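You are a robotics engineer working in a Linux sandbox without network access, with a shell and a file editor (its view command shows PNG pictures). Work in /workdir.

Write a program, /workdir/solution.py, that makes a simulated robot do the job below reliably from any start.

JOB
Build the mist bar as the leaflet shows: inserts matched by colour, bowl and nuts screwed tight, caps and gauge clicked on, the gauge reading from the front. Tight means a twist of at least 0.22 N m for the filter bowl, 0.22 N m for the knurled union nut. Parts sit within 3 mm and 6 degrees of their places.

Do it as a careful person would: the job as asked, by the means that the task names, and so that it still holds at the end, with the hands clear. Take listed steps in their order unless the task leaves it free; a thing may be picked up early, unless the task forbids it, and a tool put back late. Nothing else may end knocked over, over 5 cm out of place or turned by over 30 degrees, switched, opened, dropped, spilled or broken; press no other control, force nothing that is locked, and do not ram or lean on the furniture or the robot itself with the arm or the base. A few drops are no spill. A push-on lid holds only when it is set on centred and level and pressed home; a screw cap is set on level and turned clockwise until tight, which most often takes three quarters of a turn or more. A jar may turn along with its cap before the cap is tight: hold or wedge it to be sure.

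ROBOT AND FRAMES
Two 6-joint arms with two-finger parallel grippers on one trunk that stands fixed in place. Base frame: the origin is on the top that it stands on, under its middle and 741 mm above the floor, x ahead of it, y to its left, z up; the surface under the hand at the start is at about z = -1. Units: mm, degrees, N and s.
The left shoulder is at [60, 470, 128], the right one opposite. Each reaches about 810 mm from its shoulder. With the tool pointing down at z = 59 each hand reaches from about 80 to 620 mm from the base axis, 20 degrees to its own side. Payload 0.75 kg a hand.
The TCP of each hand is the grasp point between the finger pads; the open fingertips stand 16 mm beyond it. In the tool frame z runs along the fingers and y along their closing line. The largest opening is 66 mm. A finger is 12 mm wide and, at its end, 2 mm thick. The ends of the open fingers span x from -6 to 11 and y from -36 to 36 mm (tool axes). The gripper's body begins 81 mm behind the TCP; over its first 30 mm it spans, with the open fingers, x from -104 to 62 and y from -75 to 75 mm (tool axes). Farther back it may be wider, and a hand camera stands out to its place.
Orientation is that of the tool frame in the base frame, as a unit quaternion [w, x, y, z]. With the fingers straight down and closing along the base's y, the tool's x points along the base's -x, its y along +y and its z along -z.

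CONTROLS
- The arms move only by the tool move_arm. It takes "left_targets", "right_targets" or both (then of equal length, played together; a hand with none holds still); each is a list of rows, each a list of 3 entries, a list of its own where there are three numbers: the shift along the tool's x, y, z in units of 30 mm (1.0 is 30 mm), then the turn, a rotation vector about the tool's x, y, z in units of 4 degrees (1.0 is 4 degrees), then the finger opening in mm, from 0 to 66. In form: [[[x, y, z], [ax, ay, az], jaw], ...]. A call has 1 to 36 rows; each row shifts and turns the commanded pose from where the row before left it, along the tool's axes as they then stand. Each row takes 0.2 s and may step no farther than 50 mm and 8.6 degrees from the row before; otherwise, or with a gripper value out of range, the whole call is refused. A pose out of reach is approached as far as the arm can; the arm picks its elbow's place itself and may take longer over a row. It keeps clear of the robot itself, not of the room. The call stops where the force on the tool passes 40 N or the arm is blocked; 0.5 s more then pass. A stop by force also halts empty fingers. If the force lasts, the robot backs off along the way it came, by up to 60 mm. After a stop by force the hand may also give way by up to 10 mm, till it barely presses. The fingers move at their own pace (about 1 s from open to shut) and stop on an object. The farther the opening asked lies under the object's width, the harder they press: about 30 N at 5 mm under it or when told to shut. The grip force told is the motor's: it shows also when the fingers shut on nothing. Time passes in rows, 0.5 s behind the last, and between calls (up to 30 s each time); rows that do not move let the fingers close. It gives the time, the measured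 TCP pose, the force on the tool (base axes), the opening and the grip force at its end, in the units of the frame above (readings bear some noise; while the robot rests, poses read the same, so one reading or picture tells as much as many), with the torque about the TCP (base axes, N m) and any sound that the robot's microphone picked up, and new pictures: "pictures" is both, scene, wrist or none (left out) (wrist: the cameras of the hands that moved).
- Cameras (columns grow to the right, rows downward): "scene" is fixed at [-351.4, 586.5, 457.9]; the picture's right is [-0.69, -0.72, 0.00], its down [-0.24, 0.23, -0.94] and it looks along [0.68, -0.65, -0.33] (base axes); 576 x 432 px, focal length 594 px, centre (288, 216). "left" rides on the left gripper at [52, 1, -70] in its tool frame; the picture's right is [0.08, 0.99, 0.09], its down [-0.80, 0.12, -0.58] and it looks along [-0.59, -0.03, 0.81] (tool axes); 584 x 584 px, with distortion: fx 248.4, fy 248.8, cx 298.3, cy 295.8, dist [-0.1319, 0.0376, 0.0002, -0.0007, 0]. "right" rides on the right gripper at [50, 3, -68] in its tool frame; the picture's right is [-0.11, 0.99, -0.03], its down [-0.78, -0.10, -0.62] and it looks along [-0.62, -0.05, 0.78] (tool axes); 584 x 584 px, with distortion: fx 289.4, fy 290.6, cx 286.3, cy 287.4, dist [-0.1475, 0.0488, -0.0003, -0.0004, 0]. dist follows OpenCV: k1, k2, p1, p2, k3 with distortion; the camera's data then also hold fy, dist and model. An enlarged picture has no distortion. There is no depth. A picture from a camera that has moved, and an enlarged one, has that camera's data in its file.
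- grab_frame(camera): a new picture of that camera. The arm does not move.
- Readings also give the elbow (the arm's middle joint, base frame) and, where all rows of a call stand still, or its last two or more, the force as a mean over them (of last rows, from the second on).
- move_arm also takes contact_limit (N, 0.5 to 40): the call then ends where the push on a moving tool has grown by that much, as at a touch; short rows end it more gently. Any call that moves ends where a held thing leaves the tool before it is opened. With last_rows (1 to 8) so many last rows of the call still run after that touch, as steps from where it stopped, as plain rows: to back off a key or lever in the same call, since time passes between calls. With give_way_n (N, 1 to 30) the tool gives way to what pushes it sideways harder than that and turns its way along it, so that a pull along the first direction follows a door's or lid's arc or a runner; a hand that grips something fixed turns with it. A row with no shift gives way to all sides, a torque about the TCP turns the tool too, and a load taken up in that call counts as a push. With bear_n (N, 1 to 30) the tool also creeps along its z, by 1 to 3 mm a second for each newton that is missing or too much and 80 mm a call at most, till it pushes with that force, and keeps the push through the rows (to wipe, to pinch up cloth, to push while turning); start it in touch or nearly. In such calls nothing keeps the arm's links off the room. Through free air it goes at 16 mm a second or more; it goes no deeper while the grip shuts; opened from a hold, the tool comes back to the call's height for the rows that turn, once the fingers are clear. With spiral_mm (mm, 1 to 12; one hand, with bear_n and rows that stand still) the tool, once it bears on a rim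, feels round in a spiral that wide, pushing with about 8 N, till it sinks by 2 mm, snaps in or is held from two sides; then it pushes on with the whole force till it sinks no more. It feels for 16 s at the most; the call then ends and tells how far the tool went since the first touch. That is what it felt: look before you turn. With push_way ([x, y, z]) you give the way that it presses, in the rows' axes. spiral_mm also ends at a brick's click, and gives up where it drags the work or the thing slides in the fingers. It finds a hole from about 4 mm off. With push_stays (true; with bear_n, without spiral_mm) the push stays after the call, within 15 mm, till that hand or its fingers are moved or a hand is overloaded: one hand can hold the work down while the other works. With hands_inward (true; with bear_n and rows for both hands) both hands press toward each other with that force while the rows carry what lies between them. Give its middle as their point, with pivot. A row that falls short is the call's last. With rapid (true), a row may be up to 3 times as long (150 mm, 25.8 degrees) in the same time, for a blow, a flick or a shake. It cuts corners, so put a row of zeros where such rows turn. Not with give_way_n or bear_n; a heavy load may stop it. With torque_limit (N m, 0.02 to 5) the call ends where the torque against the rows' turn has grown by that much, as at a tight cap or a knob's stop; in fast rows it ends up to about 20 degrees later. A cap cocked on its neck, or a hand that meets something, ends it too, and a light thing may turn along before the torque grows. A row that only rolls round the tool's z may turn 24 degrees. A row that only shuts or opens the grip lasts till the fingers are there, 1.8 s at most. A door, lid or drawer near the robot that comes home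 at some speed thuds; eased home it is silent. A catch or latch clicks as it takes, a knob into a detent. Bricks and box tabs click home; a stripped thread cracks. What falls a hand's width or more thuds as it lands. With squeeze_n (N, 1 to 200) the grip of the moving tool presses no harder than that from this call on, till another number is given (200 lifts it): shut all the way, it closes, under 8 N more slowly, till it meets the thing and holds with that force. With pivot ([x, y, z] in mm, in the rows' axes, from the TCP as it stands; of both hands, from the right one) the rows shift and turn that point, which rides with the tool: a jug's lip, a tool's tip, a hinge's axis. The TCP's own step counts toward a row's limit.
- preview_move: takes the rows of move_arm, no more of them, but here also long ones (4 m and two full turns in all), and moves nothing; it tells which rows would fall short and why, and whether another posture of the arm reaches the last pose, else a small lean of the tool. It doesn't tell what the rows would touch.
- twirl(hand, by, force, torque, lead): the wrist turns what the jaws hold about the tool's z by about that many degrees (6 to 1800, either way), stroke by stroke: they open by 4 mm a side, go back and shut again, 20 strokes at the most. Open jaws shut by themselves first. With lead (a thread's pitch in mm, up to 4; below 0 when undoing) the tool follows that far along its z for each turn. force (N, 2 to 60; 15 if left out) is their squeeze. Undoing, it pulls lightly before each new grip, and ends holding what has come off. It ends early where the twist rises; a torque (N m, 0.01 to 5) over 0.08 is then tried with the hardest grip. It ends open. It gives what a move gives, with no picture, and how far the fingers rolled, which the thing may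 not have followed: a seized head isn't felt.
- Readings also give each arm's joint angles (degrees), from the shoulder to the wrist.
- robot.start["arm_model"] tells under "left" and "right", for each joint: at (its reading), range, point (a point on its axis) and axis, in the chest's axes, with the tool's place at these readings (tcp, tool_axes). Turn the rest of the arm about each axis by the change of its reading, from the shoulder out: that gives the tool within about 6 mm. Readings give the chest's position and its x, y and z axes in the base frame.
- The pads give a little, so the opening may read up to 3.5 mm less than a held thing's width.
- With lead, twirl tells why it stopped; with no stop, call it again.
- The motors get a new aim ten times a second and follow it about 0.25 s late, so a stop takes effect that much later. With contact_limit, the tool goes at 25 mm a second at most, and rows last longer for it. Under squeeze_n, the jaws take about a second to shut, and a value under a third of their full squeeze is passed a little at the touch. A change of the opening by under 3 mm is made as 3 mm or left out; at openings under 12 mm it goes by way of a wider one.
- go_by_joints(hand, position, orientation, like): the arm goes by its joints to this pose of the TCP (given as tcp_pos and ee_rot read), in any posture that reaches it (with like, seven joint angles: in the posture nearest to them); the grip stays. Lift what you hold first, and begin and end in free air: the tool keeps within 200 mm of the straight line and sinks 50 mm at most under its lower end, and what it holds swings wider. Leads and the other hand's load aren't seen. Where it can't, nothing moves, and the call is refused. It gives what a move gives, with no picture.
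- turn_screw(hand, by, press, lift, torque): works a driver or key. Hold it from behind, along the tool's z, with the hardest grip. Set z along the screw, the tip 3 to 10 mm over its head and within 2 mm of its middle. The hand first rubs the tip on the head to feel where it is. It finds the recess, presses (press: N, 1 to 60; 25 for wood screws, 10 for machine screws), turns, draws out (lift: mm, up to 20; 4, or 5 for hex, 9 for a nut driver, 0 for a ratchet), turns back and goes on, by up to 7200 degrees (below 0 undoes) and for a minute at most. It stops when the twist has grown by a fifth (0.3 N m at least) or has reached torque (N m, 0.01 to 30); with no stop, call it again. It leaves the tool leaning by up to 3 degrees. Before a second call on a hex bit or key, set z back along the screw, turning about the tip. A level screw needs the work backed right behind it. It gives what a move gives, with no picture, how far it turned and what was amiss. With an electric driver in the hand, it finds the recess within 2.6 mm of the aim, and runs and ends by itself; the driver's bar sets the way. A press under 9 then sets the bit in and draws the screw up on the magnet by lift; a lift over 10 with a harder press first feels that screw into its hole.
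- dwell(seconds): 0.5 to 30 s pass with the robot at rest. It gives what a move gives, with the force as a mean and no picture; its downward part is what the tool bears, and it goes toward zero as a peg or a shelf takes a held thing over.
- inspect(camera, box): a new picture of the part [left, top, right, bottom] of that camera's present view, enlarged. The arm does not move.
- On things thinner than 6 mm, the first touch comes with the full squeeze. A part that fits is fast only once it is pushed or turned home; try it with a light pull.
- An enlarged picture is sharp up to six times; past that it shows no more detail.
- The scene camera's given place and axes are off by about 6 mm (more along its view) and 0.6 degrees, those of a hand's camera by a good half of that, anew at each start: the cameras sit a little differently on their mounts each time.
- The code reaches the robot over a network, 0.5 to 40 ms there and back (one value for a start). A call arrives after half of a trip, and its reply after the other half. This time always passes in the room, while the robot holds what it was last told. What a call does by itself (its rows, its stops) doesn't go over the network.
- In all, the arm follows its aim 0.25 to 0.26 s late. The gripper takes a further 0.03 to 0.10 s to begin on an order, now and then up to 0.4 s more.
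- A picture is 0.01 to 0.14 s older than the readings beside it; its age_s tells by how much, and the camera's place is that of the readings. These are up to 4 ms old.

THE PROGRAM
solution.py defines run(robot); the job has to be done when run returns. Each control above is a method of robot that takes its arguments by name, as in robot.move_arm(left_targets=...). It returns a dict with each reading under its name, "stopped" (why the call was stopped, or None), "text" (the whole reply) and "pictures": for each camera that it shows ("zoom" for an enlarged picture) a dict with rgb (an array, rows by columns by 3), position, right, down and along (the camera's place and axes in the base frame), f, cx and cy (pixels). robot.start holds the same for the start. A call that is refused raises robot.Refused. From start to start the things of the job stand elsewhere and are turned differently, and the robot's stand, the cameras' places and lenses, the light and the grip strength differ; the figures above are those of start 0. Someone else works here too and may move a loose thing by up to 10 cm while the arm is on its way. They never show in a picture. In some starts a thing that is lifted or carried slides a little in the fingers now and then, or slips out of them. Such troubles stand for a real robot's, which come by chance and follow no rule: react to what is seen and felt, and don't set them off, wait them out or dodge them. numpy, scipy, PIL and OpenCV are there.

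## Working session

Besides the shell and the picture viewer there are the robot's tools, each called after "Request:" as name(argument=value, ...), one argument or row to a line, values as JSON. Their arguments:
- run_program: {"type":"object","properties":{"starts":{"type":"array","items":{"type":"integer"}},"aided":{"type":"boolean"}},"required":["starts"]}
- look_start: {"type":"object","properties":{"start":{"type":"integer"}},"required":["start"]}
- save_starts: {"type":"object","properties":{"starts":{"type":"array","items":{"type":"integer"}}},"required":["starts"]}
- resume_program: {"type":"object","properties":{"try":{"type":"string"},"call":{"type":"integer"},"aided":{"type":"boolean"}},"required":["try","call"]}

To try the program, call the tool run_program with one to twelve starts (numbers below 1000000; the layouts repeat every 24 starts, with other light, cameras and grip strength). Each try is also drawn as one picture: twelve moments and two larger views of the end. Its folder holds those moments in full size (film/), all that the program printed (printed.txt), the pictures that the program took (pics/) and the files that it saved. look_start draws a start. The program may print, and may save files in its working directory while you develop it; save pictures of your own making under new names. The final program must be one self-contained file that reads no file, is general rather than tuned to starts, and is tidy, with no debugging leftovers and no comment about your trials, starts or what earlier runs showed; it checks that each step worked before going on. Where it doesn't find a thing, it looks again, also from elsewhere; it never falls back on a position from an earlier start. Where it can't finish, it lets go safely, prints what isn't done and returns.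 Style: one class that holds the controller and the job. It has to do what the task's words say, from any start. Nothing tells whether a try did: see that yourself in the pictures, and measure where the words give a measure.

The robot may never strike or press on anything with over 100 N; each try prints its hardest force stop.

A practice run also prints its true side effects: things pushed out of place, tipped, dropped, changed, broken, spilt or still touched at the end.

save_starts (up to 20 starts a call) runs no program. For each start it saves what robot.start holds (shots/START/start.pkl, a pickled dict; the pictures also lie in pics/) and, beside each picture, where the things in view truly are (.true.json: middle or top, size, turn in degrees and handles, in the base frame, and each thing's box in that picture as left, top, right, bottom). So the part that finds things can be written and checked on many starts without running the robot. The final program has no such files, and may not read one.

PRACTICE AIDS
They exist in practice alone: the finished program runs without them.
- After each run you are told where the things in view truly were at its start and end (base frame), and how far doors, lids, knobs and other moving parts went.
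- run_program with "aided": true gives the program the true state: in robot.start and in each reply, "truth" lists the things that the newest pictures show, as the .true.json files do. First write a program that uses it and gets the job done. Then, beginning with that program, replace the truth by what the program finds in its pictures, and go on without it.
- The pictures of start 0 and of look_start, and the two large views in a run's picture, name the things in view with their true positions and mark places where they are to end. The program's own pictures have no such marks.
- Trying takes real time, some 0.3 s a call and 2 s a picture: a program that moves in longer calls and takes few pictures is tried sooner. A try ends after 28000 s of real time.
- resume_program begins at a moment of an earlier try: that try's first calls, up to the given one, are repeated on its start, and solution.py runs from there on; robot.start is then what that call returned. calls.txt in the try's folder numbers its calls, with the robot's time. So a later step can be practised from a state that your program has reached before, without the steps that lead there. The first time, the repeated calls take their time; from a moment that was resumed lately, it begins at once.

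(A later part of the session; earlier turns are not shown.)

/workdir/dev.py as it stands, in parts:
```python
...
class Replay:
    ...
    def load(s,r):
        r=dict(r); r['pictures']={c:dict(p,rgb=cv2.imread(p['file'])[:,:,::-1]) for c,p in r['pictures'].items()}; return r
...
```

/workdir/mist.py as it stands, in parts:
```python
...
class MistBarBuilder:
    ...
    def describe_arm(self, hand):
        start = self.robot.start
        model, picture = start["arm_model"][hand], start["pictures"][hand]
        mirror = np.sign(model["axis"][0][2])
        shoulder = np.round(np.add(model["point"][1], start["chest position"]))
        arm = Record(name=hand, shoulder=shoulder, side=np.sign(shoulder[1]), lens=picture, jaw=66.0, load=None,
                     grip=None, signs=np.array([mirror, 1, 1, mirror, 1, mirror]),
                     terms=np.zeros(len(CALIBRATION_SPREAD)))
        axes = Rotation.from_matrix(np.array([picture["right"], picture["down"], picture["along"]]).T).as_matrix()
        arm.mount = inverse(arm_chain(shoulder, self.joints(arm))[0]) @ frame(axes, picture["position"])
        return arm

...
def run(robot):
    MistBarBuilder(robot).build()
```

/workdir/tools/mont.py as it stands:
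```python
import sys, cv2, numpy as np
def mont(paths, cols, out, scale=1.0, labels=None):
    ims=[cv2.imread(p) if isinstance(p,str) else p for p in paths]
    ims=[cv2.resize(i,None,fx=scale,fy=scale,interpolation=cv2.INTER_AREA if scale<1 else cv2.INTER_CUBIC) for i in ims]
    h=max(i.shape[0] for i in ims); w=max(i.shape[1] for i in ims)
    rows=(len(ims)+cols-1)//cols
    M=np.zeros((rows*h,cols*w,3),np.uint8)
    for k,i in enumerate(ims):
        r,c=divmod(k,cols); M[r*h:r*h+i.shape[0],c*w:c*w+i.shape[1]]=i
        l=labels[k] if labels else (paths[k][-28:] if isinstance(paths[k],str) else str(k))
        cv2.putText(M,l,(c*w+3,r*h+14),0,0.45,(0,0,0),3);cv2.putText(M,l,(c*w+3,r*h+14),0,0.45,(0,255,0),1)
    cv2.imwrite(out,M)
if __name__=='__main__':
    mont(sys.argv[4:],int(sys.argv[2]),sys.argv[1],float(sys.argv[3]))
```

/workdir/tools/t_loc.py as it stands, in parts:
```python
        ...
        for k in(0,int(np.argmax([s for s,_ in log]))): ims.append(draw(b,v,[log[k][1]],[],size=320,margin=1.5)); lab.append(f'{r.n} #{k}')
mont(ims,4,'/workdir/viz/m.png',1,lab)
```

Request:
run_program(
  starts=[142,143,144,145,146,147,148,149],
)

```text
start 142: the program ran to its end; ended at 1530 s after 1234 calls; force stops 0; side effects: none; picture: runs/077_start142/film.png
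truly, at the start (base frame, mm): filter seal middle [263.0, -264.0, 17.0], turned -125.0 degrees; filter screen middle [15.0, -178.0, 22.0], turned -5.0 degrees; flow insert middle [373.0, 125.0, 17.0], turned -170.0 degrees; riser tube middle [117.0, 298.0, 27.0], turned -42.0 degrees; flow insert middle [281.0, 61.0, 17.0], turned -37.0 degrees; riser tube middle [98.0, 153.0, 27.0], turned 56.0 degrees; flow insert middle [327.0, 93.0, 17.0], turned 116.0 degrees; riser tube middle [-11.0, 116.0, 27.0], turned 153.0 degrees; filter bowl middle [190.0, -290.0, 32.0], turned -126.0 degrees; pressure gauge middle [172.0, -204.0, 29.0], turned -48.0 degrees; knurled union nut middle [217.0, 155.0, 13.0], turned -94.0 degrees; mist cap middle [252.0, 109.0, 13.0], turned -155.0 degrees; knurled union nut middle [256.0, 176.0, 13.0], turned 179.0 degrees; mist cap middle [291.0, 133.0, 13.0], turned 7.0 degrees; knurled union nut middle [322.0, 209.0, 13.0], turned 34.0 degrees; mist cap middle [338.0, 164.0, 13.0], turned -42.0 degrees
truly, at the end (base frame, mm): filter seal middle [112.0, -130.0, 45.0], turned -91.0 degrees; flow insert middle [140.0, -12.0, 56.0], turned -83.0 degrees; riser tube middle [167.0, 101.0, 89.0], turned -90.0 degrees; flow insert middle [154.0, 45.0, 56.0], turned -56.0 degrees; riser tube middle [154.0, 45.0, 89.0], turned 53.0 degrees; flow insert middle [167.0, 101.0, 56.0], turned 93.0 degrees; riser tube middle [141.0, -12.0, 89.0], turned 80.0 degrees; filter bowl middle [112.0, -130.0, 76.0], turned 64.0 degrees; pressure gauge middle [127.0, -68.0, 61.0], turned 77.0 degrees; knurled union nut middle [168.0, 101.0, 55.0], turned -157.0 degrees; mist cap middle [154.0, 45.0, 122.0], turned 157.0 degrees; knurled union nut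 middle [154.0, 44.0, 55.0], turned 117.0 degrees; mist cap middle [141.0, -12.0, 122.0], turned -12.0 degrees; knurled union nut middle [140.0, -12.0, 55.0], turned 27.0 degrees; mist cap middle [167.0, 101.0, 122.0], turned -10.0 degrees; filter parts board middle [217.0, -235.0, 8.0], turned 101.0 degrees
Setback: the bowl isn't where it was seen
A bowl is tight at 0.71 N m.
Setback: the insert slipped out of the fingers
A nut is tight at 0.35 N m.
A nut is tight at 0.39 N m.
A nut is tight at 0.42 N m.
The mist bar is built.

start 143: the program ran to its end; ended at 1471 s after 1170 calls; force stops 0; side effects: none; picture: runs/077_start143/film.png
truly, at the start (base frame, mm): filter seal middle [193.0, 294.0, 16.0], turned -80.0 degrees; filter screen middle [472.0, 270.0, 23.0], turned 166.0 degrees; flow insert middle [330.0, -436.0, 16.0], turned -128.0 degrees; riser tube middle [196.0, -435.0, 28.0], turned -73.0 degrees; flow insert middle [290.0, -314.0, 16.0], turned -58.0 degrees; riser tube middle [439.0, -233.0, 39.0], turned -29.0 degrees; flow insert middle [310.0, -375.0, 16.0], turned 29.0 degrees; riser tube middle [56.0, -321.0, 28.0], turned -2.0 degrees; filter bowl middle [290.0, 263.0, 27.0], turned 7.0 degrees; knurled union nut middle [400.0, -272.0, 12.0], turned -29.0 degrees; mist cap middle [358.0, -271.0, 12.0], turned -38.0 degrees; knurled union nut middle [434.0, -334.0, 12.0], turned 131.0 degrees; mist cap middle [365.0, -347.0, 12.0], turned 36.0 degrees; knurled union nut middle [442.0, -389.0, 12.0], turned 28.0 degrees; mist cap middle [380.0, -428.0, 12.0], turned 90.0 degrees; outlet parts board middle [397.0, -347.0, 2.0], turned -72.0 degrees
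truly, at the end (base frame, mm): filter seal middle [276.0, 35.0, 48.0], turned -89.0 degrees; filter screen middle [276.0, 35.0, 76.0], turned 132.0 degrees; riser tube middle [283.0, -237.0, 99.0], turned -41.0 degrees; riser tube middle [280.0, -104.0, 99.0], turned -3.0 degrees; riser tube middle [282.0, -171.0, 99.0], turned -40.0 degrees; filter bowl middle [276.0, 35.0, 85.0], turned -143.0 degrees; pressure gauge middle [278.0, -38.0, 67.0], turned -88.0 degrees; knurled union nut middle [280.0, -104.0, 60.0], turned -60.0 degrees; mist cap middle [280.0, -104.0, 137.0], turned 18.0 degrees; knurled union nut middle [282.0, -171.0, 60.0], turned 86.0 degrees; mist cap middle [282.0, -171.0, 137.0], turned 62.0 degrees; knurled union nut middle [284.0, -237.0, 60.0], turned -18.0 degrees; mist cap middle [283.0, -237.0, 137.0], turned 136.0 degrees; thumb nut middle [239.0, 678.0, 104.0], turned -88.0 degrees; pump cover middle [238.0, 736.0, 84.0], turned -88.0 degrees; outlet parts board middle [397.0, -347.0, 2.0], turned -72.0 degrees
Setback: the bowl isn't where it was seen
A bowl is tight at 0.59 N m.
A nut is tight at 0.40 N m.
A nut is tight at 0.42 N m.
A nut is tight at 0.40 N m.
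The mist bar is built.

start 144: the program ran to its end; ended at 1663 s after 1359 calls; force stops 0; side effects: none; picture: runs/077_start144/film.png
truly, at the start (base frame, mm): filter seal middle [212.0, 324.0, 23.0], turned -161.0 degrees; filter screen middle [427.0, 164.0, 29.0], turned 101.0 degrees; flow insert middle [198.0, -338.0, 23.0], turned -68.0 degrees; riser tube middle [351.0, -60.0, 34.0], turned -122.0 degrees; flow insert middle [246.0, -218.0, 23.0], turned -67.0 degrees; riser tube middle [154.0, -38.0, 34.0], turned 45.0 degrees; flow insert middle [211.0, -279.0, 23.0], turned -130.0 degrees; riser tube middle [528.0, -279.0, 34.0], turned -95.0 degrees; filter bowl middle [295.0, 355.0, 33.0], turned -109.0 degrees; pressure gauge middle [319.0, 146.0, 18.0], turned -30.0 degrees; knurled union nut middle [346.0, -241.0, 19.0], turned 122.0 degrees; mist cap middle [282.0, -235.0, 19.0], turned -11.0 degrees; knurled union nut middle [326.0, -311.0, 19.0], turned -35.0 degrees; mist cap middle [274.0, -293.0, 19.0], turned 137.0 degrees; knurled union nut middle [312.0, -372.0, 19.0], turned 91.0 degrees; mist cap middle [241.0, -348.0, 19.0], turned -161.0 degrees
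truly, at the end (base frame, mm): filter seal middle [269.0, 90.0, 53.0], turned 174.0 degrees; filter screen middle [269.0, 90.0, 78.0], turned 88.0 degrees; riser tube middle [271.0, -101.0, 99.0], turned -90.0 degrees; flow insert middle [272.0, -101.0, 64.0], turned -63.0 degrees; riser tube middle [271.0, -39.0, 99.0], turned 24.0 degrees; riser tube middle [272.0, -163.0, 99.0], turned 42.0 degrees; filter bowl middle [269.0, 90.0, 86.0], turned -117.0 degrees; pressure gauge middle [270.0, 22.0, 70.0], turned -90.0 degrees; knurled union nut middle [271.0, -39.0, 63.0], turned -166.0 degrees; mist cap middle [271.0, -101.0, 135.0], turned 43.0 degrees; knurled union nut middle [271.0, -101.0, 63.0], turned 62.0 degrees; mist cap middle [272.0, -163.0, 135.0], turned -134.0 degrees; knurled union nut middle [272.0, -163.0, 63.0], turned -172.0 degrees; mist cap middle [271.0, -39.0, 135.0], turned -137.0 degrees; outlet parts board middle [294.0, -297.0, 9.0], turned -102.0 degrees; filter parts board middle [254.0, 284.0, 14.0], turned -90.0 degrees
A bowl is tight at 0.48 N m.
A nut is tight at 0.53 N m.
A nut is tight at 0.38 N m.
A nut is tight at 0.39 N m.
The mist bar is built.

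start 145: the program ran to its end; ended at 1764 s after 1369 calls; force stops 0; side effects: none; picture: runs/077_start145/film.png
truly, at the start (base frame, mm): filter seal middle [488.0, -421.0, 19.0], turned 153.0 degrees; filter screen middle [627.0, -97.0, 26.0], turned 55.0 degrees; flow insert middle [438.0, 355.0, 19.0], turned -145.0 degrees; riser tube middle [522.0, 219.0, 31.0], turned 57.0 degrees; flow insert middle [427.0, 230.0, 19.0], turned 141.0 degrees; riser tube middle [227.0, 130.0, 31.0], turned -74.0 degrees; flow insert middle [432.0, 292.0, 19.0], turned 84.0 degrees; riser tube middle [534.0, 172.0, 31.0], turned -122.0 degrees; filter bowl middle [402.0, -404.0, 30.0], turned 23.0 degrees; pressure gauge middle [369.0, -162.0, 14.0], turned 69.0 degrees; knurled union nut middle [319.0, 240.0, 15.0], turned -53.0 degrees; mist cap middle [359.0, 239.0, 16.0], turned 180.0 degrees; knurled union nut middle [334.0, 316.0, 15.0], turned 177.0 degrees; mist cap middle [385.0, 288.0, 16.0], turned 53.0 degrees; knurled union nut middle [311.0, 366.0, 15.0], turned 163.0 degrees; mist cap middle [384.0, 371.0, 16.0], turned 117.0 degrees
truly, at the end (base frame, mm): filter seal middle [417.0, -142.0, 51.0], turned -180.0 degrees; filter screen middle [417.0, -142.0, 78.0], turned -36.0 degrees; flow insert middle [414.0, -5.0, 64.0], turned 172.0 degrees; riser tube middle [411.0, 125.0, 100.0], turned 44.0 degrees; flow insert middle [412.0, 59.0, 64.0], turned 125.0 degrees; riser tube middle [412.0, 59.0, 100.0], turned 97.0 degrees; flow insert middle [411.0, 125.0, 64.0], turned 60.0 degrees; riser tube middle [414.0, -5.0, 100.0], turned -138.0 degrees; filter bowl middle [417.0, -142.0, 87.0], turned -170.0 degrees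; pressure gauge middle [416.0, -71.0, 69.0], turned 94.0 degrees; knurled union nut middle [414.0, -5.0, 62.0], turned 66.0 degrees; mist cap middle [414.0, -5.0, 138.0], turned 23.0 degrees; knurled union nut middle [411.0, 125.0, 62.0], turned 144.0 degrees; mist cap middle [412.0, 59.0, 138.0], turned 160.0 degrees; knurled union nut middle [412.0, 60.0, 62.0], turned -16.0 degrees; mist cap middle [411.0, 125.0, 138.0], turned 84.0 degrees
A bowl is tight at 0.82 N m.
A nut is tight at 0.38 N m.
A nut is tight at 0.44 N m.
A nut is tight at 0.45 N m.
The mist bar is built.

start 146: the program ran to its end; ended at 1411 s after 1129 calls; force stops 0; side effects: none; picture: runs/077_start146/film.png
truly, at the start (base frame, mm): filter seal middle [111.0, 304.0, 15.0], turned 55.0 degrees; filter screen middle [155.0, 65.0, 21.0], turned -98.0 degrees; flow insert middle [165.0, -351.0, 15.0], turned -159.0 degrees; riser tube middle [326.0, -366.0, 35.0], turned 80.0 degrees; flow insert middle [161.0, -238.0, 15.0], turned -90.0 degrees; riser tube middle [353.0, -437.0, 26.0], turned -68.0 degrees; flow insert middle [163.0, -295.0, 15.0], turned 166.0 degrees; riser tube middle [105.0, -130.0, 26.0], turned -48.0 degrees; filter bowl middle [195.0, 344.0, 24.0], turned 117.0 degrees; pressure gauge middle [184.0, 223.0, 28.0], turned 138.0 degrees; knurled union nut middle [266.0, -224.0, 12.0], turned -18.0 degrees; mist cap middle [221.0, -235.0, 12.0], turned 73.0 degrees; knurled union nut middle [263.0, -294.0, 12.0], turned 101.0 degrees; mist cap middle [219.0, -280.0, 12.0], turned 5.0 degrees; knurled union nut middle [264.0, -355.0, 12.0], turned 49.0 degrees; mist cap middle [215.0, -364.0, 12.0], turned -83.0 degrees
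truly, at the end (base frame, mm): filter seal middle [266.0, 93.0, 44.0], turned 97.0 degrees; riser tube middle [255.0, -147.0, 88.0], turned 115.0 degrees; riser tube middle [258.0, -88.0, 88.0], turned -18.0 degrees; riser tube middle [261.0, -30.0, 88.0], turned -67.0 degrees; filter bowl middle [266.0, 93.0, 76.0], turned 118.0 degrees; pressure gauge middle [263.0, 29.0, 60.0], turned -92.0 degrees; knurled union nut middle [260.0, -30.0, 54.0], turned -58.0 degrees; mist cap middle [261.0, -30.0, 122.0], turned 145.0 degrees; knurled union nut middle [258.0, -88.0, 54.0], turned 91.0 degrees; mist cap middle [258.0, -88.0, 122.0], turned -14.0 degrees; knurled union nut middle [255.0, -147.0, 54.0], turned 54.0 degrees; mist cap middle [255.0, -147.0, 122.0], turned -1.0 degrees; thumb nut middle [277.0, 754.0, 101.0], turned -93.0 degrees; outlet parts board middle [243.0, -291.0, 3.0], turned -89.0 degrees; pump cover middle [279.0, 809.0, 82.0], turned -93.0 degrees; filter parts board middle [150.0, 264.0, 7.0], turned -93.0 degrees
A bowl is tight at 0.37 N m.
A nut is tight at 0.43 N m.
A nut is tight at 0.43 N m.
A nut is tight at 0.44 N m.
The mist bar is built.

start 147: the program ran to its end; ended at 1669 s after 1305 calls; force stops 0; side effects: none; picture: runs/077_start147/film.png
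truly, at the start (base frame, mm): filter seal middle [205.0, 285.0, 15.0], turned -132.0 degrees; filter screen middle [416.0, 227.0, 22.0], turned 12.0 degrees; flow insert middle [346.0, -413.0, 15.0], turned 35.0 degrees; riser tube middle [351.0, -81.0, 27.0], turned 106.0 degrees; flow insert middle [289.0, -304.0, 15.0], turned -118.0 degrees; riser tube middle [243.0, -147.0, 0.0], turned 20.0 degrees; flow insert middle [318.0, -359.0, 15.0], turned -82.0 degrees; riser tube middle [304.0, -562.0, 27.0], turned 3.0 degrees; filter bowl middle [307.0, 264.0, 26.0], turned -19.0 degrees; pressure gauge middle [304.0, 93.0, 10.0], turned 78.0 degrees; knurled union nut middle [401.0, -252.0, 11.0], turned -157.0 degrees; mist cap middle [345.0, -277.0, 12.0], turned -165.0 degrees; knurled union nut middle [434.0, -313.0, 11.0], turned 150.0 degrees; mist cap middle [372.0, -341.0, 12.0], turned -91.0 degrees; knurled union nut middle [447.0, -364.0, 11.0], turned 102.0 degrees; mist cap middle [387.0, -397.0, 12.0], turned -63.0 degrees
truly, at the end (base frame, mm): filter seal middle [251.0, 40.0, 46.0], turned -141.0 degrees; filter screen middle [251.0, 40.0, 73.0], turned -25.0 degrees; riser tube middle [275.0, -92.0, 95.0], turned 108.0 degrees; riser tube middle [286.0, -155.0, 95.0], turned 50.0 degrees; riser tube middle [297.0, -218.0, 95.0], turned 65.0 degrees; filter bowl middle [251.0, 40.0, 82.0], turned -157.0 degrees; pressure gauge middle [263.0, -29.0, 64.0], turned -79.0 degrees; knurled union nut middle [275.0, -92.0, 58.0], turned -134.0 degrees; mist cap middle [286.0, -155.0, 132.0], turned -109.0 degrees; knurled union nut middle [286.0, -155.0, 58.0], turned -179.0 degrees; mist cap middle [275.0, -92.0, 132.0], turned -53.0 degrees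; knurled union nut middle [298.0, -218.0, 58.0], turned 142.0 degrees; mist cap middle [297.0, -218.0, 132.0], turned -47.0 degrees; outlet parts board middle [395.0, -318.0, 2.0], turned -62.0 degrees; thumb nut middle [113.0, 682.0, 89.0], turned -80.0 degrees; filter parts board middle [252.0, 248.0, 6.0], turned -84.0 degrees
A bowl is tight at 0.94 N m.
A nut is tight at 0.42 N m.
A nut is tight at 0.44 N m.
A nut is tight at 0.45 N m.
Setback: the gauge slipped out of the fingers
The mist bar is built.

start 148: the program ran to its end; ended at 1387 s after 1098 calls; force stops 0; side effects: none; picture: runs/077_start148/film.png
truly, at the start (base frame, mm): filter seal middle [295.0, 348.0, 23.0], turned 70.0 degrees; filter screen middle [403.0, 74.0, 29.0], turned 36.0 degrees; flow insert middle [205.0, -375.0, 23.0], turned 52.0 degrees; riser tube middle [172.0, 11.0, 34.0], turned 139.0 degrees; flow insert middle [188.0, -248.0, 23.0], turned -51.0 degrees; riser tube middle [155.0, 99.0, 34.0], turned 103.0 degrees; flow insert middle [196.0, -312.0, 23.0], turned 98.0 degrees; riser tube middle [429.0, -363.0, 34.0], turned -172.0 degrees; filter bowl middle [386.0, 396.0, 40.0], turned 147.0 degrees; pressure gauge middle [340.0, 146.0, 17.0], turned -14.0 degrees; knurled union nut middle [313.0, -241.0, 18.0], turned 68.0 degrees; mist cap middle [261.0, -229.0, 19.0], turned -62.0 degrees; knurled union nut middle [329.0, -294.0, 18.0], turned 60.0 degrees; mist cap middle [261.0, -302.0, 19.0], turned -4.0 degrees; knurled union nut middle [310.0, -352.0, 18.0], turned 96.0 degrees; mist cap middle [272.0, -371.0, 19.0], turned -135.0 degrees
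truly, at the end (base frame, mm): filter seal middle [289.0, 130.0, 55.0], turned 40.0 degrees; filter screen middle [289.0, 130.0, 83.0], turned 31.0 degrees; riser tube middle [255.0, -72.0, 105.0], turned 81.0 degrees; flow insert middle [255.0, -72.0, 68.0], turned -49.0 degrees; riser tube middle [266.0, -7.0, 105.0], turned 113.0 degrees; riser tube middle [244.0, -138.0, 105.0], turned -107.0 degrees; filter bowl middle [289.0, 130.0, 91.0], turned -106.0 degrees; pressure gauge middle [277.0, 59.0, 73.0], turned -99.0 degrees; knurled union nut middle [256.0, -72.0, 66.0], turned 42.0 degrees; mist cap middle [255.0, -72.0, 143.0], turned -25.0 degrees; knurled union nut middle [266.0, -7.0, 66.0], turned 62.0 degrees; mist cap middle [244.0, -138.0, 143.0], turned 21.0 degrees; knurled union nut middle [245.0, -137.0, 66.0], turned 80.0 degrees; mist cap middle [266.0, -7.0, 143.0], turned -100.0 degrees; filter parts board middle [354.0, 328.0, 13.0], turned -65.0 degrees; outlet parts board middle [286.0, -299.0, 8.0], turned -82.0 degrees
A bowl is tight at 0.81 N m.
A nut is tight at 0.38 N m.
A nut is tight at 0.39 N m.
A nut is tight at 0.79 N m.
Setback: the cap isn't felt between the fingers
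The mist bar is built.

start 149: the program ran to its end; ended at 1578 s after 1233 calls; force stops 0; side effects: none; picture: runs/077_start149/film.png
truly, at the start (base frame, mm): filter seal middle [295.0, 360.0, 17.0], turned -42.0 degrees; filter screen middle [149.0, 5.0, 23.0], turned 124.0 degrees; flow insert middle [207.0, -371.0, 17.0], turned 96.0 degrees; riser tube middle [170.0, 117.0, 28.0], turned 51.0 degrees; flow insert middle [220.0, -264.0, 17.0], turned -30.0 degrees; riser tube middle [339.0, -40.0, 28.0], turned -179.0 degrees; flow insert middle [199.0, -308.0, 17.0], turned 25.0 degrees; filter bowl middle [336.0, 428.0, 27.0], turned -2.0 degrees; pressure gauge middle [412.0, 381.0, 22.0], turned 65.0 degrees; knurled union nut middle [301.0, -231.0, 13.0], turned -57.0 degrees; mist cap middle [255.0, -244.0, 13.0], turned 98.0 degrees; knurled union nut middle [325.0, -305.0, 13.0], turned 121.0 degrees; mist cap middle [259.0, -299.0, 13.0], turned 93.0 degrees; knurled union nut middle [312.0, -359.0, 13.0], turned -57.0 degrees; mist cap middle [252.0, -373.0, 13.0], turned -127.0 degrees; outlet parts board middle [289.0, -297.0, 2.0], turned -83.0 degrees
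truly, at the end (base frame, mm): filter seal middle [255.0, 179.0, 49.0], turned -71.0 degrees; riser tube middle [256.0, 41.0, 99.0], turned 82.0 degrees; riser tube middle [257.0, -25.0, 99.0], turned -178.0 degrees; riser tube middle [257.0, -91.0, 99.0], turned -113.0 degrees; filter bowl middle [255.0, 179.0, 85.0], turned 50.0 degrees; pressure gauge middle [256.0, 107.0, 67.0], turned -89.0 degrees; knurled union nut middle [257.0, -25.0, 60.0], turned 88.0 degrees; mist cap middle [257.0, -25.0, 137.0], turned -176.0 degrees; knurled union nut middle [256.0, 41.0, 60.0], turned 99.0 degrees; mist cap middle [257.0, -91.0, 137.0], turned 24.0 degrees; knurled union nut middle [257.0, -91.0, 60.0], turned 126.0 degrees; mist cap middle [256.0, 41.0, 137.0], turned 108.0 degrees; filter parts board middle [358.0, 357.0, 7.0], turned -48.0 degrees; outlet parts board middle [289.0, -296.0, 2.0], turned -83.0 degrees
A bowl is tight at 0.74 N m.
A nut is tight at 0.42 N m.
A nut is tight at 0.41 N m.
A nut is tight at 0.40 N m.
Setback: the cap isn't where it was seen
The mist bar is built.
```

```bash
cd /workdir; ls runs/077_start142/pics | head -8; ls runs/077_start142/pics | wc -l; cat runs/077_start142/pics/*060_zoom.json; ls runs/077_start142; cat runs/077_start142/printed.txt | head -5; python3 tools/tent.py d 077
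```

```text
000_left.json
000_left.png
000_right.json
000_right.png
000_scene.json
000_scene.png
005_zoom.json
005_zoom.png
324
calls.txt
film
film.png
pics
printed.txt
solution.py
Setback: the bowl isn't where it was seen
A bowl is tight at 0.71 N m.
Setback: the insert slipped out of the fingers
A nut is tight at 0.35 N m.
A nut is tight at 0.39 N m.cat: 'runs/077_start142/pics/*060_zoom.json': No such file or directory
```

View /workdir/runs/077_start142/film.png

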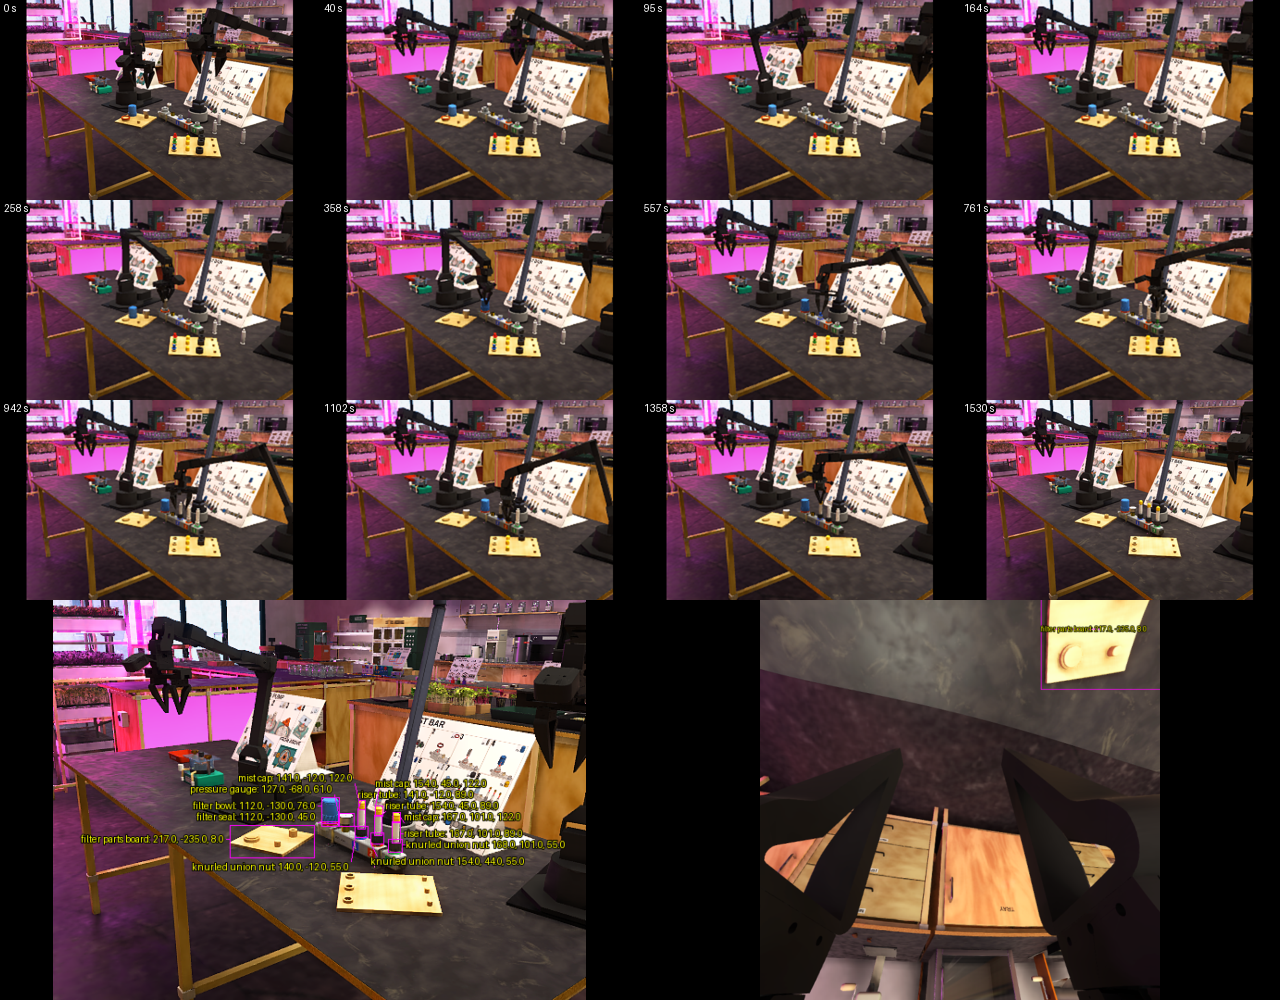

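```bash
cd /workdir && cp viz/m.png viz/leaf.png; cat runs/077_start142/pics/005_zoom.json; cat > tools/inserts.py <<'EOF'
"""inserts.py 'run x0 y0 x3 y3 z' ... : the picture of each insert just after it was fitted"""
import sys,glob,json,os,cv2,numpy as np
rows=[]
for spec in sys.argv[1:]:
    run,*v=spec.split(); v=np.array(v,float); a,b=v[:2],v[2:4]
    files=sorted(glob.glob(f'/workdir/runs/{run}/pics/*_zoom.json'),key=lambda x:int(os.path.basename(x).split('_')[0]))
    J=[json.load(open(f)) for f in files]; tiles=[]
    for s in(129.5,191,252.5):
        p=np.r_[a+(b-a)*s/252.5,v[4]]; hit=[]
        for k,j in enumerate(J):
            ray=np.array(j['along'])+np.array(j['right'])*(292-j['cx'])/j['f']+np.array(j['down'])*(292-j['cy'])/j['f']; ray/=np.linalg.norm(ray)
            d=p-j['position']
            if np.linalg.norm(d)<150 and np.linalg.norm(np.cross(d,ray))<28 and ray[2]<-.5: hit.append(k)
        k=hit[0]
        while k+1 in hit: k+=1
        t=cv2.resize(cv2.imread(files[k][:-4]+'png'),(150,150),interpolation=cv2.INTER_AREA); tiles.append(t)
    r=np.hstack(tiles); cv2.putText(r,run[-3:],(2,14),0,.5,(0,255,0),1); rows.append(r)
while len(rows)%3: rows.append(rows[0]*0)
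cv2.imwrite('/workdir/viz/m.png',np.vstack([np.hstack(rows[i:i+3]) for i in range(0,len(rows),3)]))
EOF
python3 tools/inserts.py "074_start134 277 169 268 -93 66" "074_start135 270 130 279 -127 66" "074_start136 290 143 249 -89 54" "074_start137 230 128 216 -143 62" "074_start138 297 92 266 -173 68" "074_start139 213 190 203 -77 66" "074_start140 275 153 282 -89 61" "074_start141 283 135 242 -114 62" "077_start142 112 -130 167 101 55" "077_start143 276 35 283 -237 60" "077_start144 269 90 272 -163 63" "077_start145 417 -142 411 125 62" "077_start146 266 93 255 -147 54" "077_start147 251 40 297 -218 58" "077_start148 289 130 244 -138 66" "077_start149 255 179 257 -91 60"
```

```text
{"position": [328.0, 563.3, 407.3], "right": [-0.3569, 0.9311, 0.0755], "down": [0.7951, 0.2604, 0.5477], "along": [0.4902, 0.2555, -0.8333], "f": 312.7, "cx": 290.9, "cy": 372.1, "age_s": 0.051}
```

View /workdir/viz/m.png

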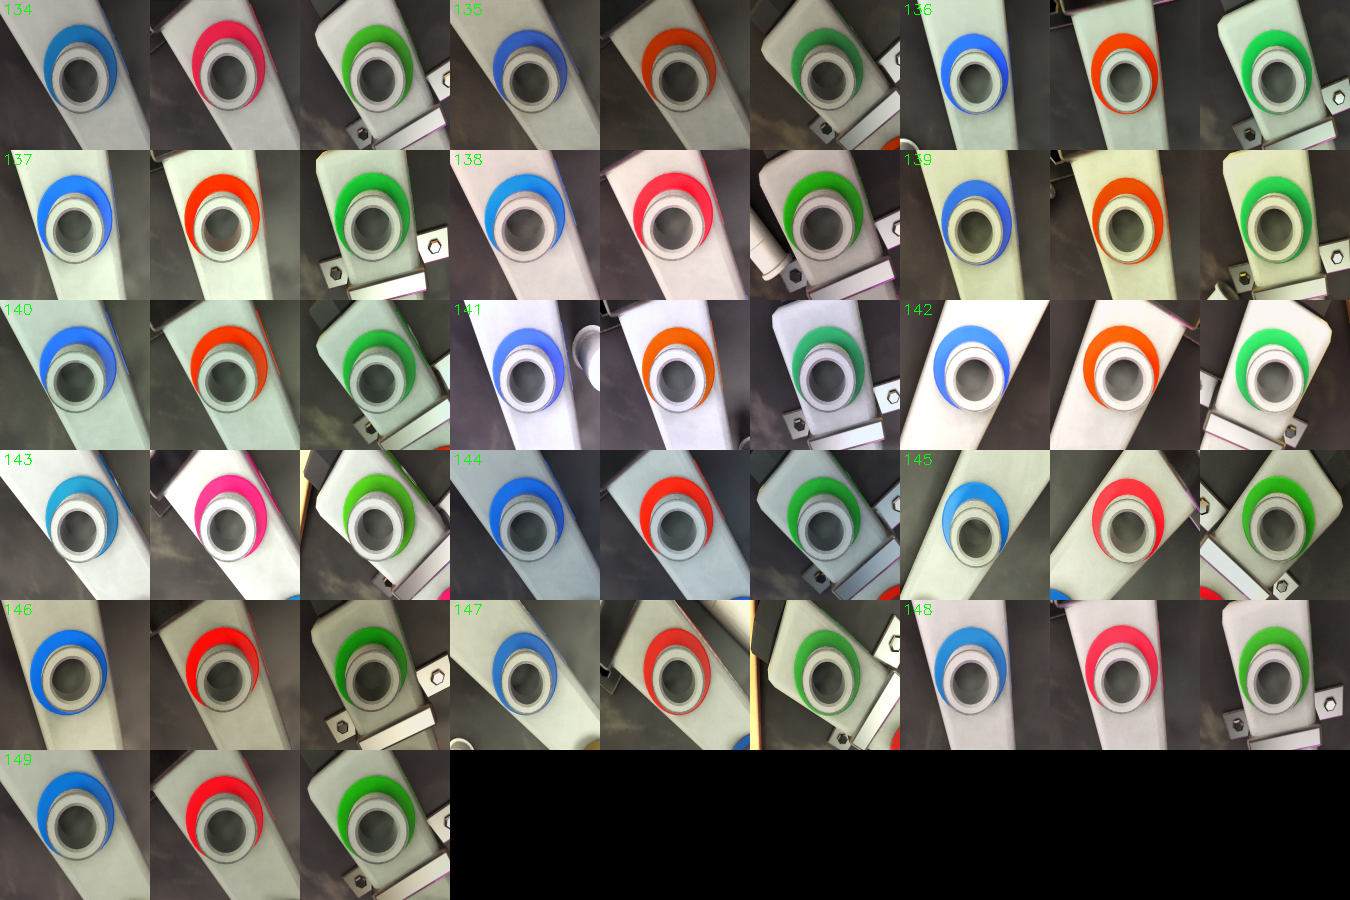

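View /workdir/viz/leaf.png

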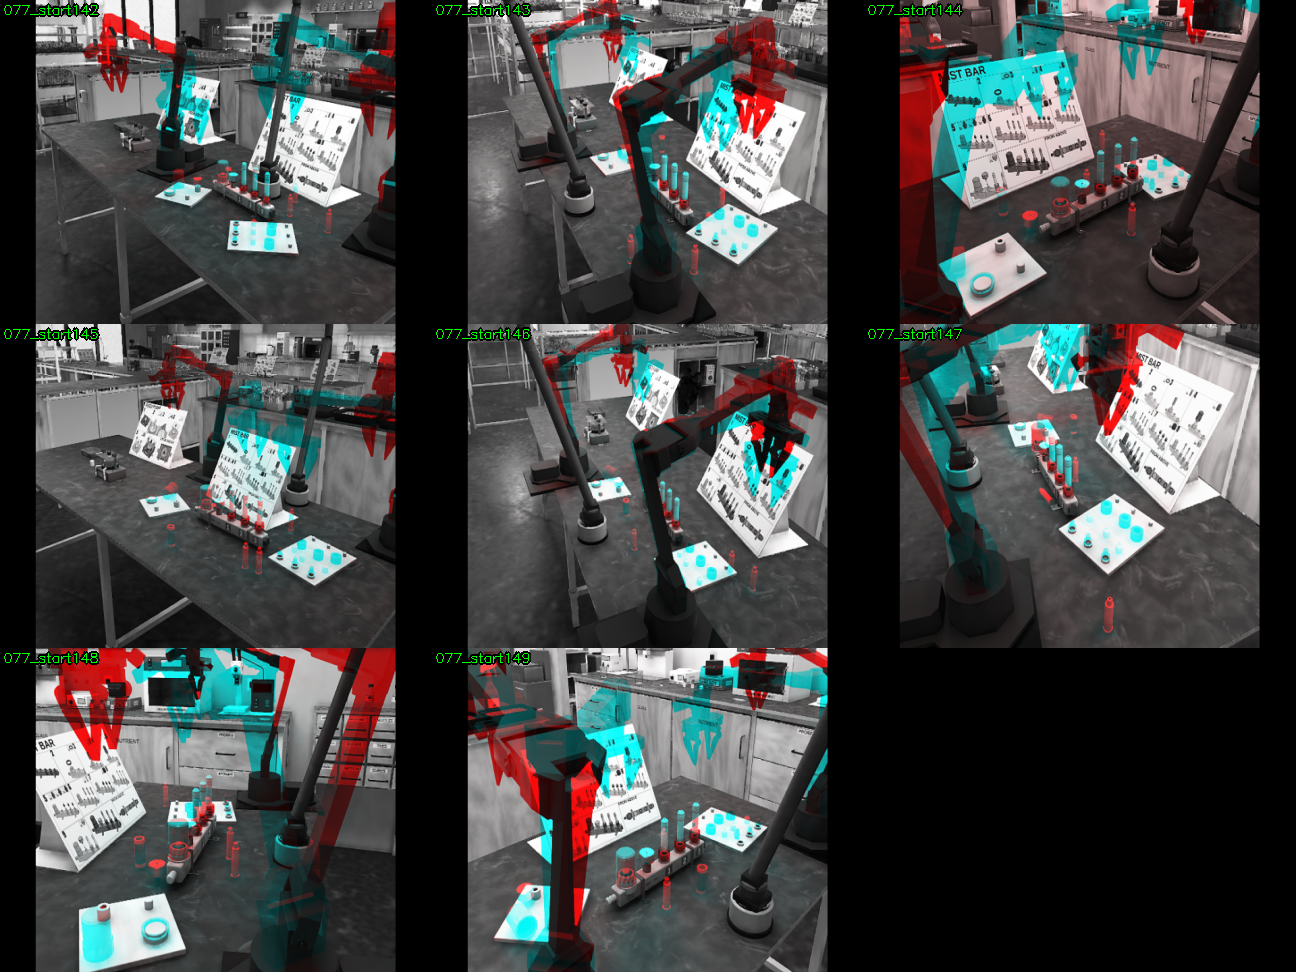

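```bash
cd /workdir && cmp solution.py mist.py && cmp solution.py state/mist_074.py && echo same
```

```text
same
```

```bash
cd /workdir && sed -i 's/        while k+1 in hit: k+=1/        while k+1 in hit: k+=1\n        k=next(h for h in hit if h>k+2)/' tools/inserts.py && python3 tools/inserts.py "074_start134 277 169 268 -93 66" "074_start135 270 130 279 -127 66" "074_start136 290 143 249 -89 54" "074_start137 230 128 216 -143 62" "074_start138 297 92 266 -173 68" "074_start139 213 190 203 -77 66" "074_start140 275 153 282 -89 61" "074_start141 283 135 242 -114 62" "077_start142 112 -130 167 101 55" "077_start143 276 35 283 -237 60" "077_start144 269 90 272 -163 63" "077_start145 417 -142 411 125 62" "077_start146 266 93 255 -147 54" "077_start147 251 40 297 -218 58" "077_start148 289 130 244 -138 66" "077_start149 255 179 257 -91 60" && echo ok
```

```text
ok
```

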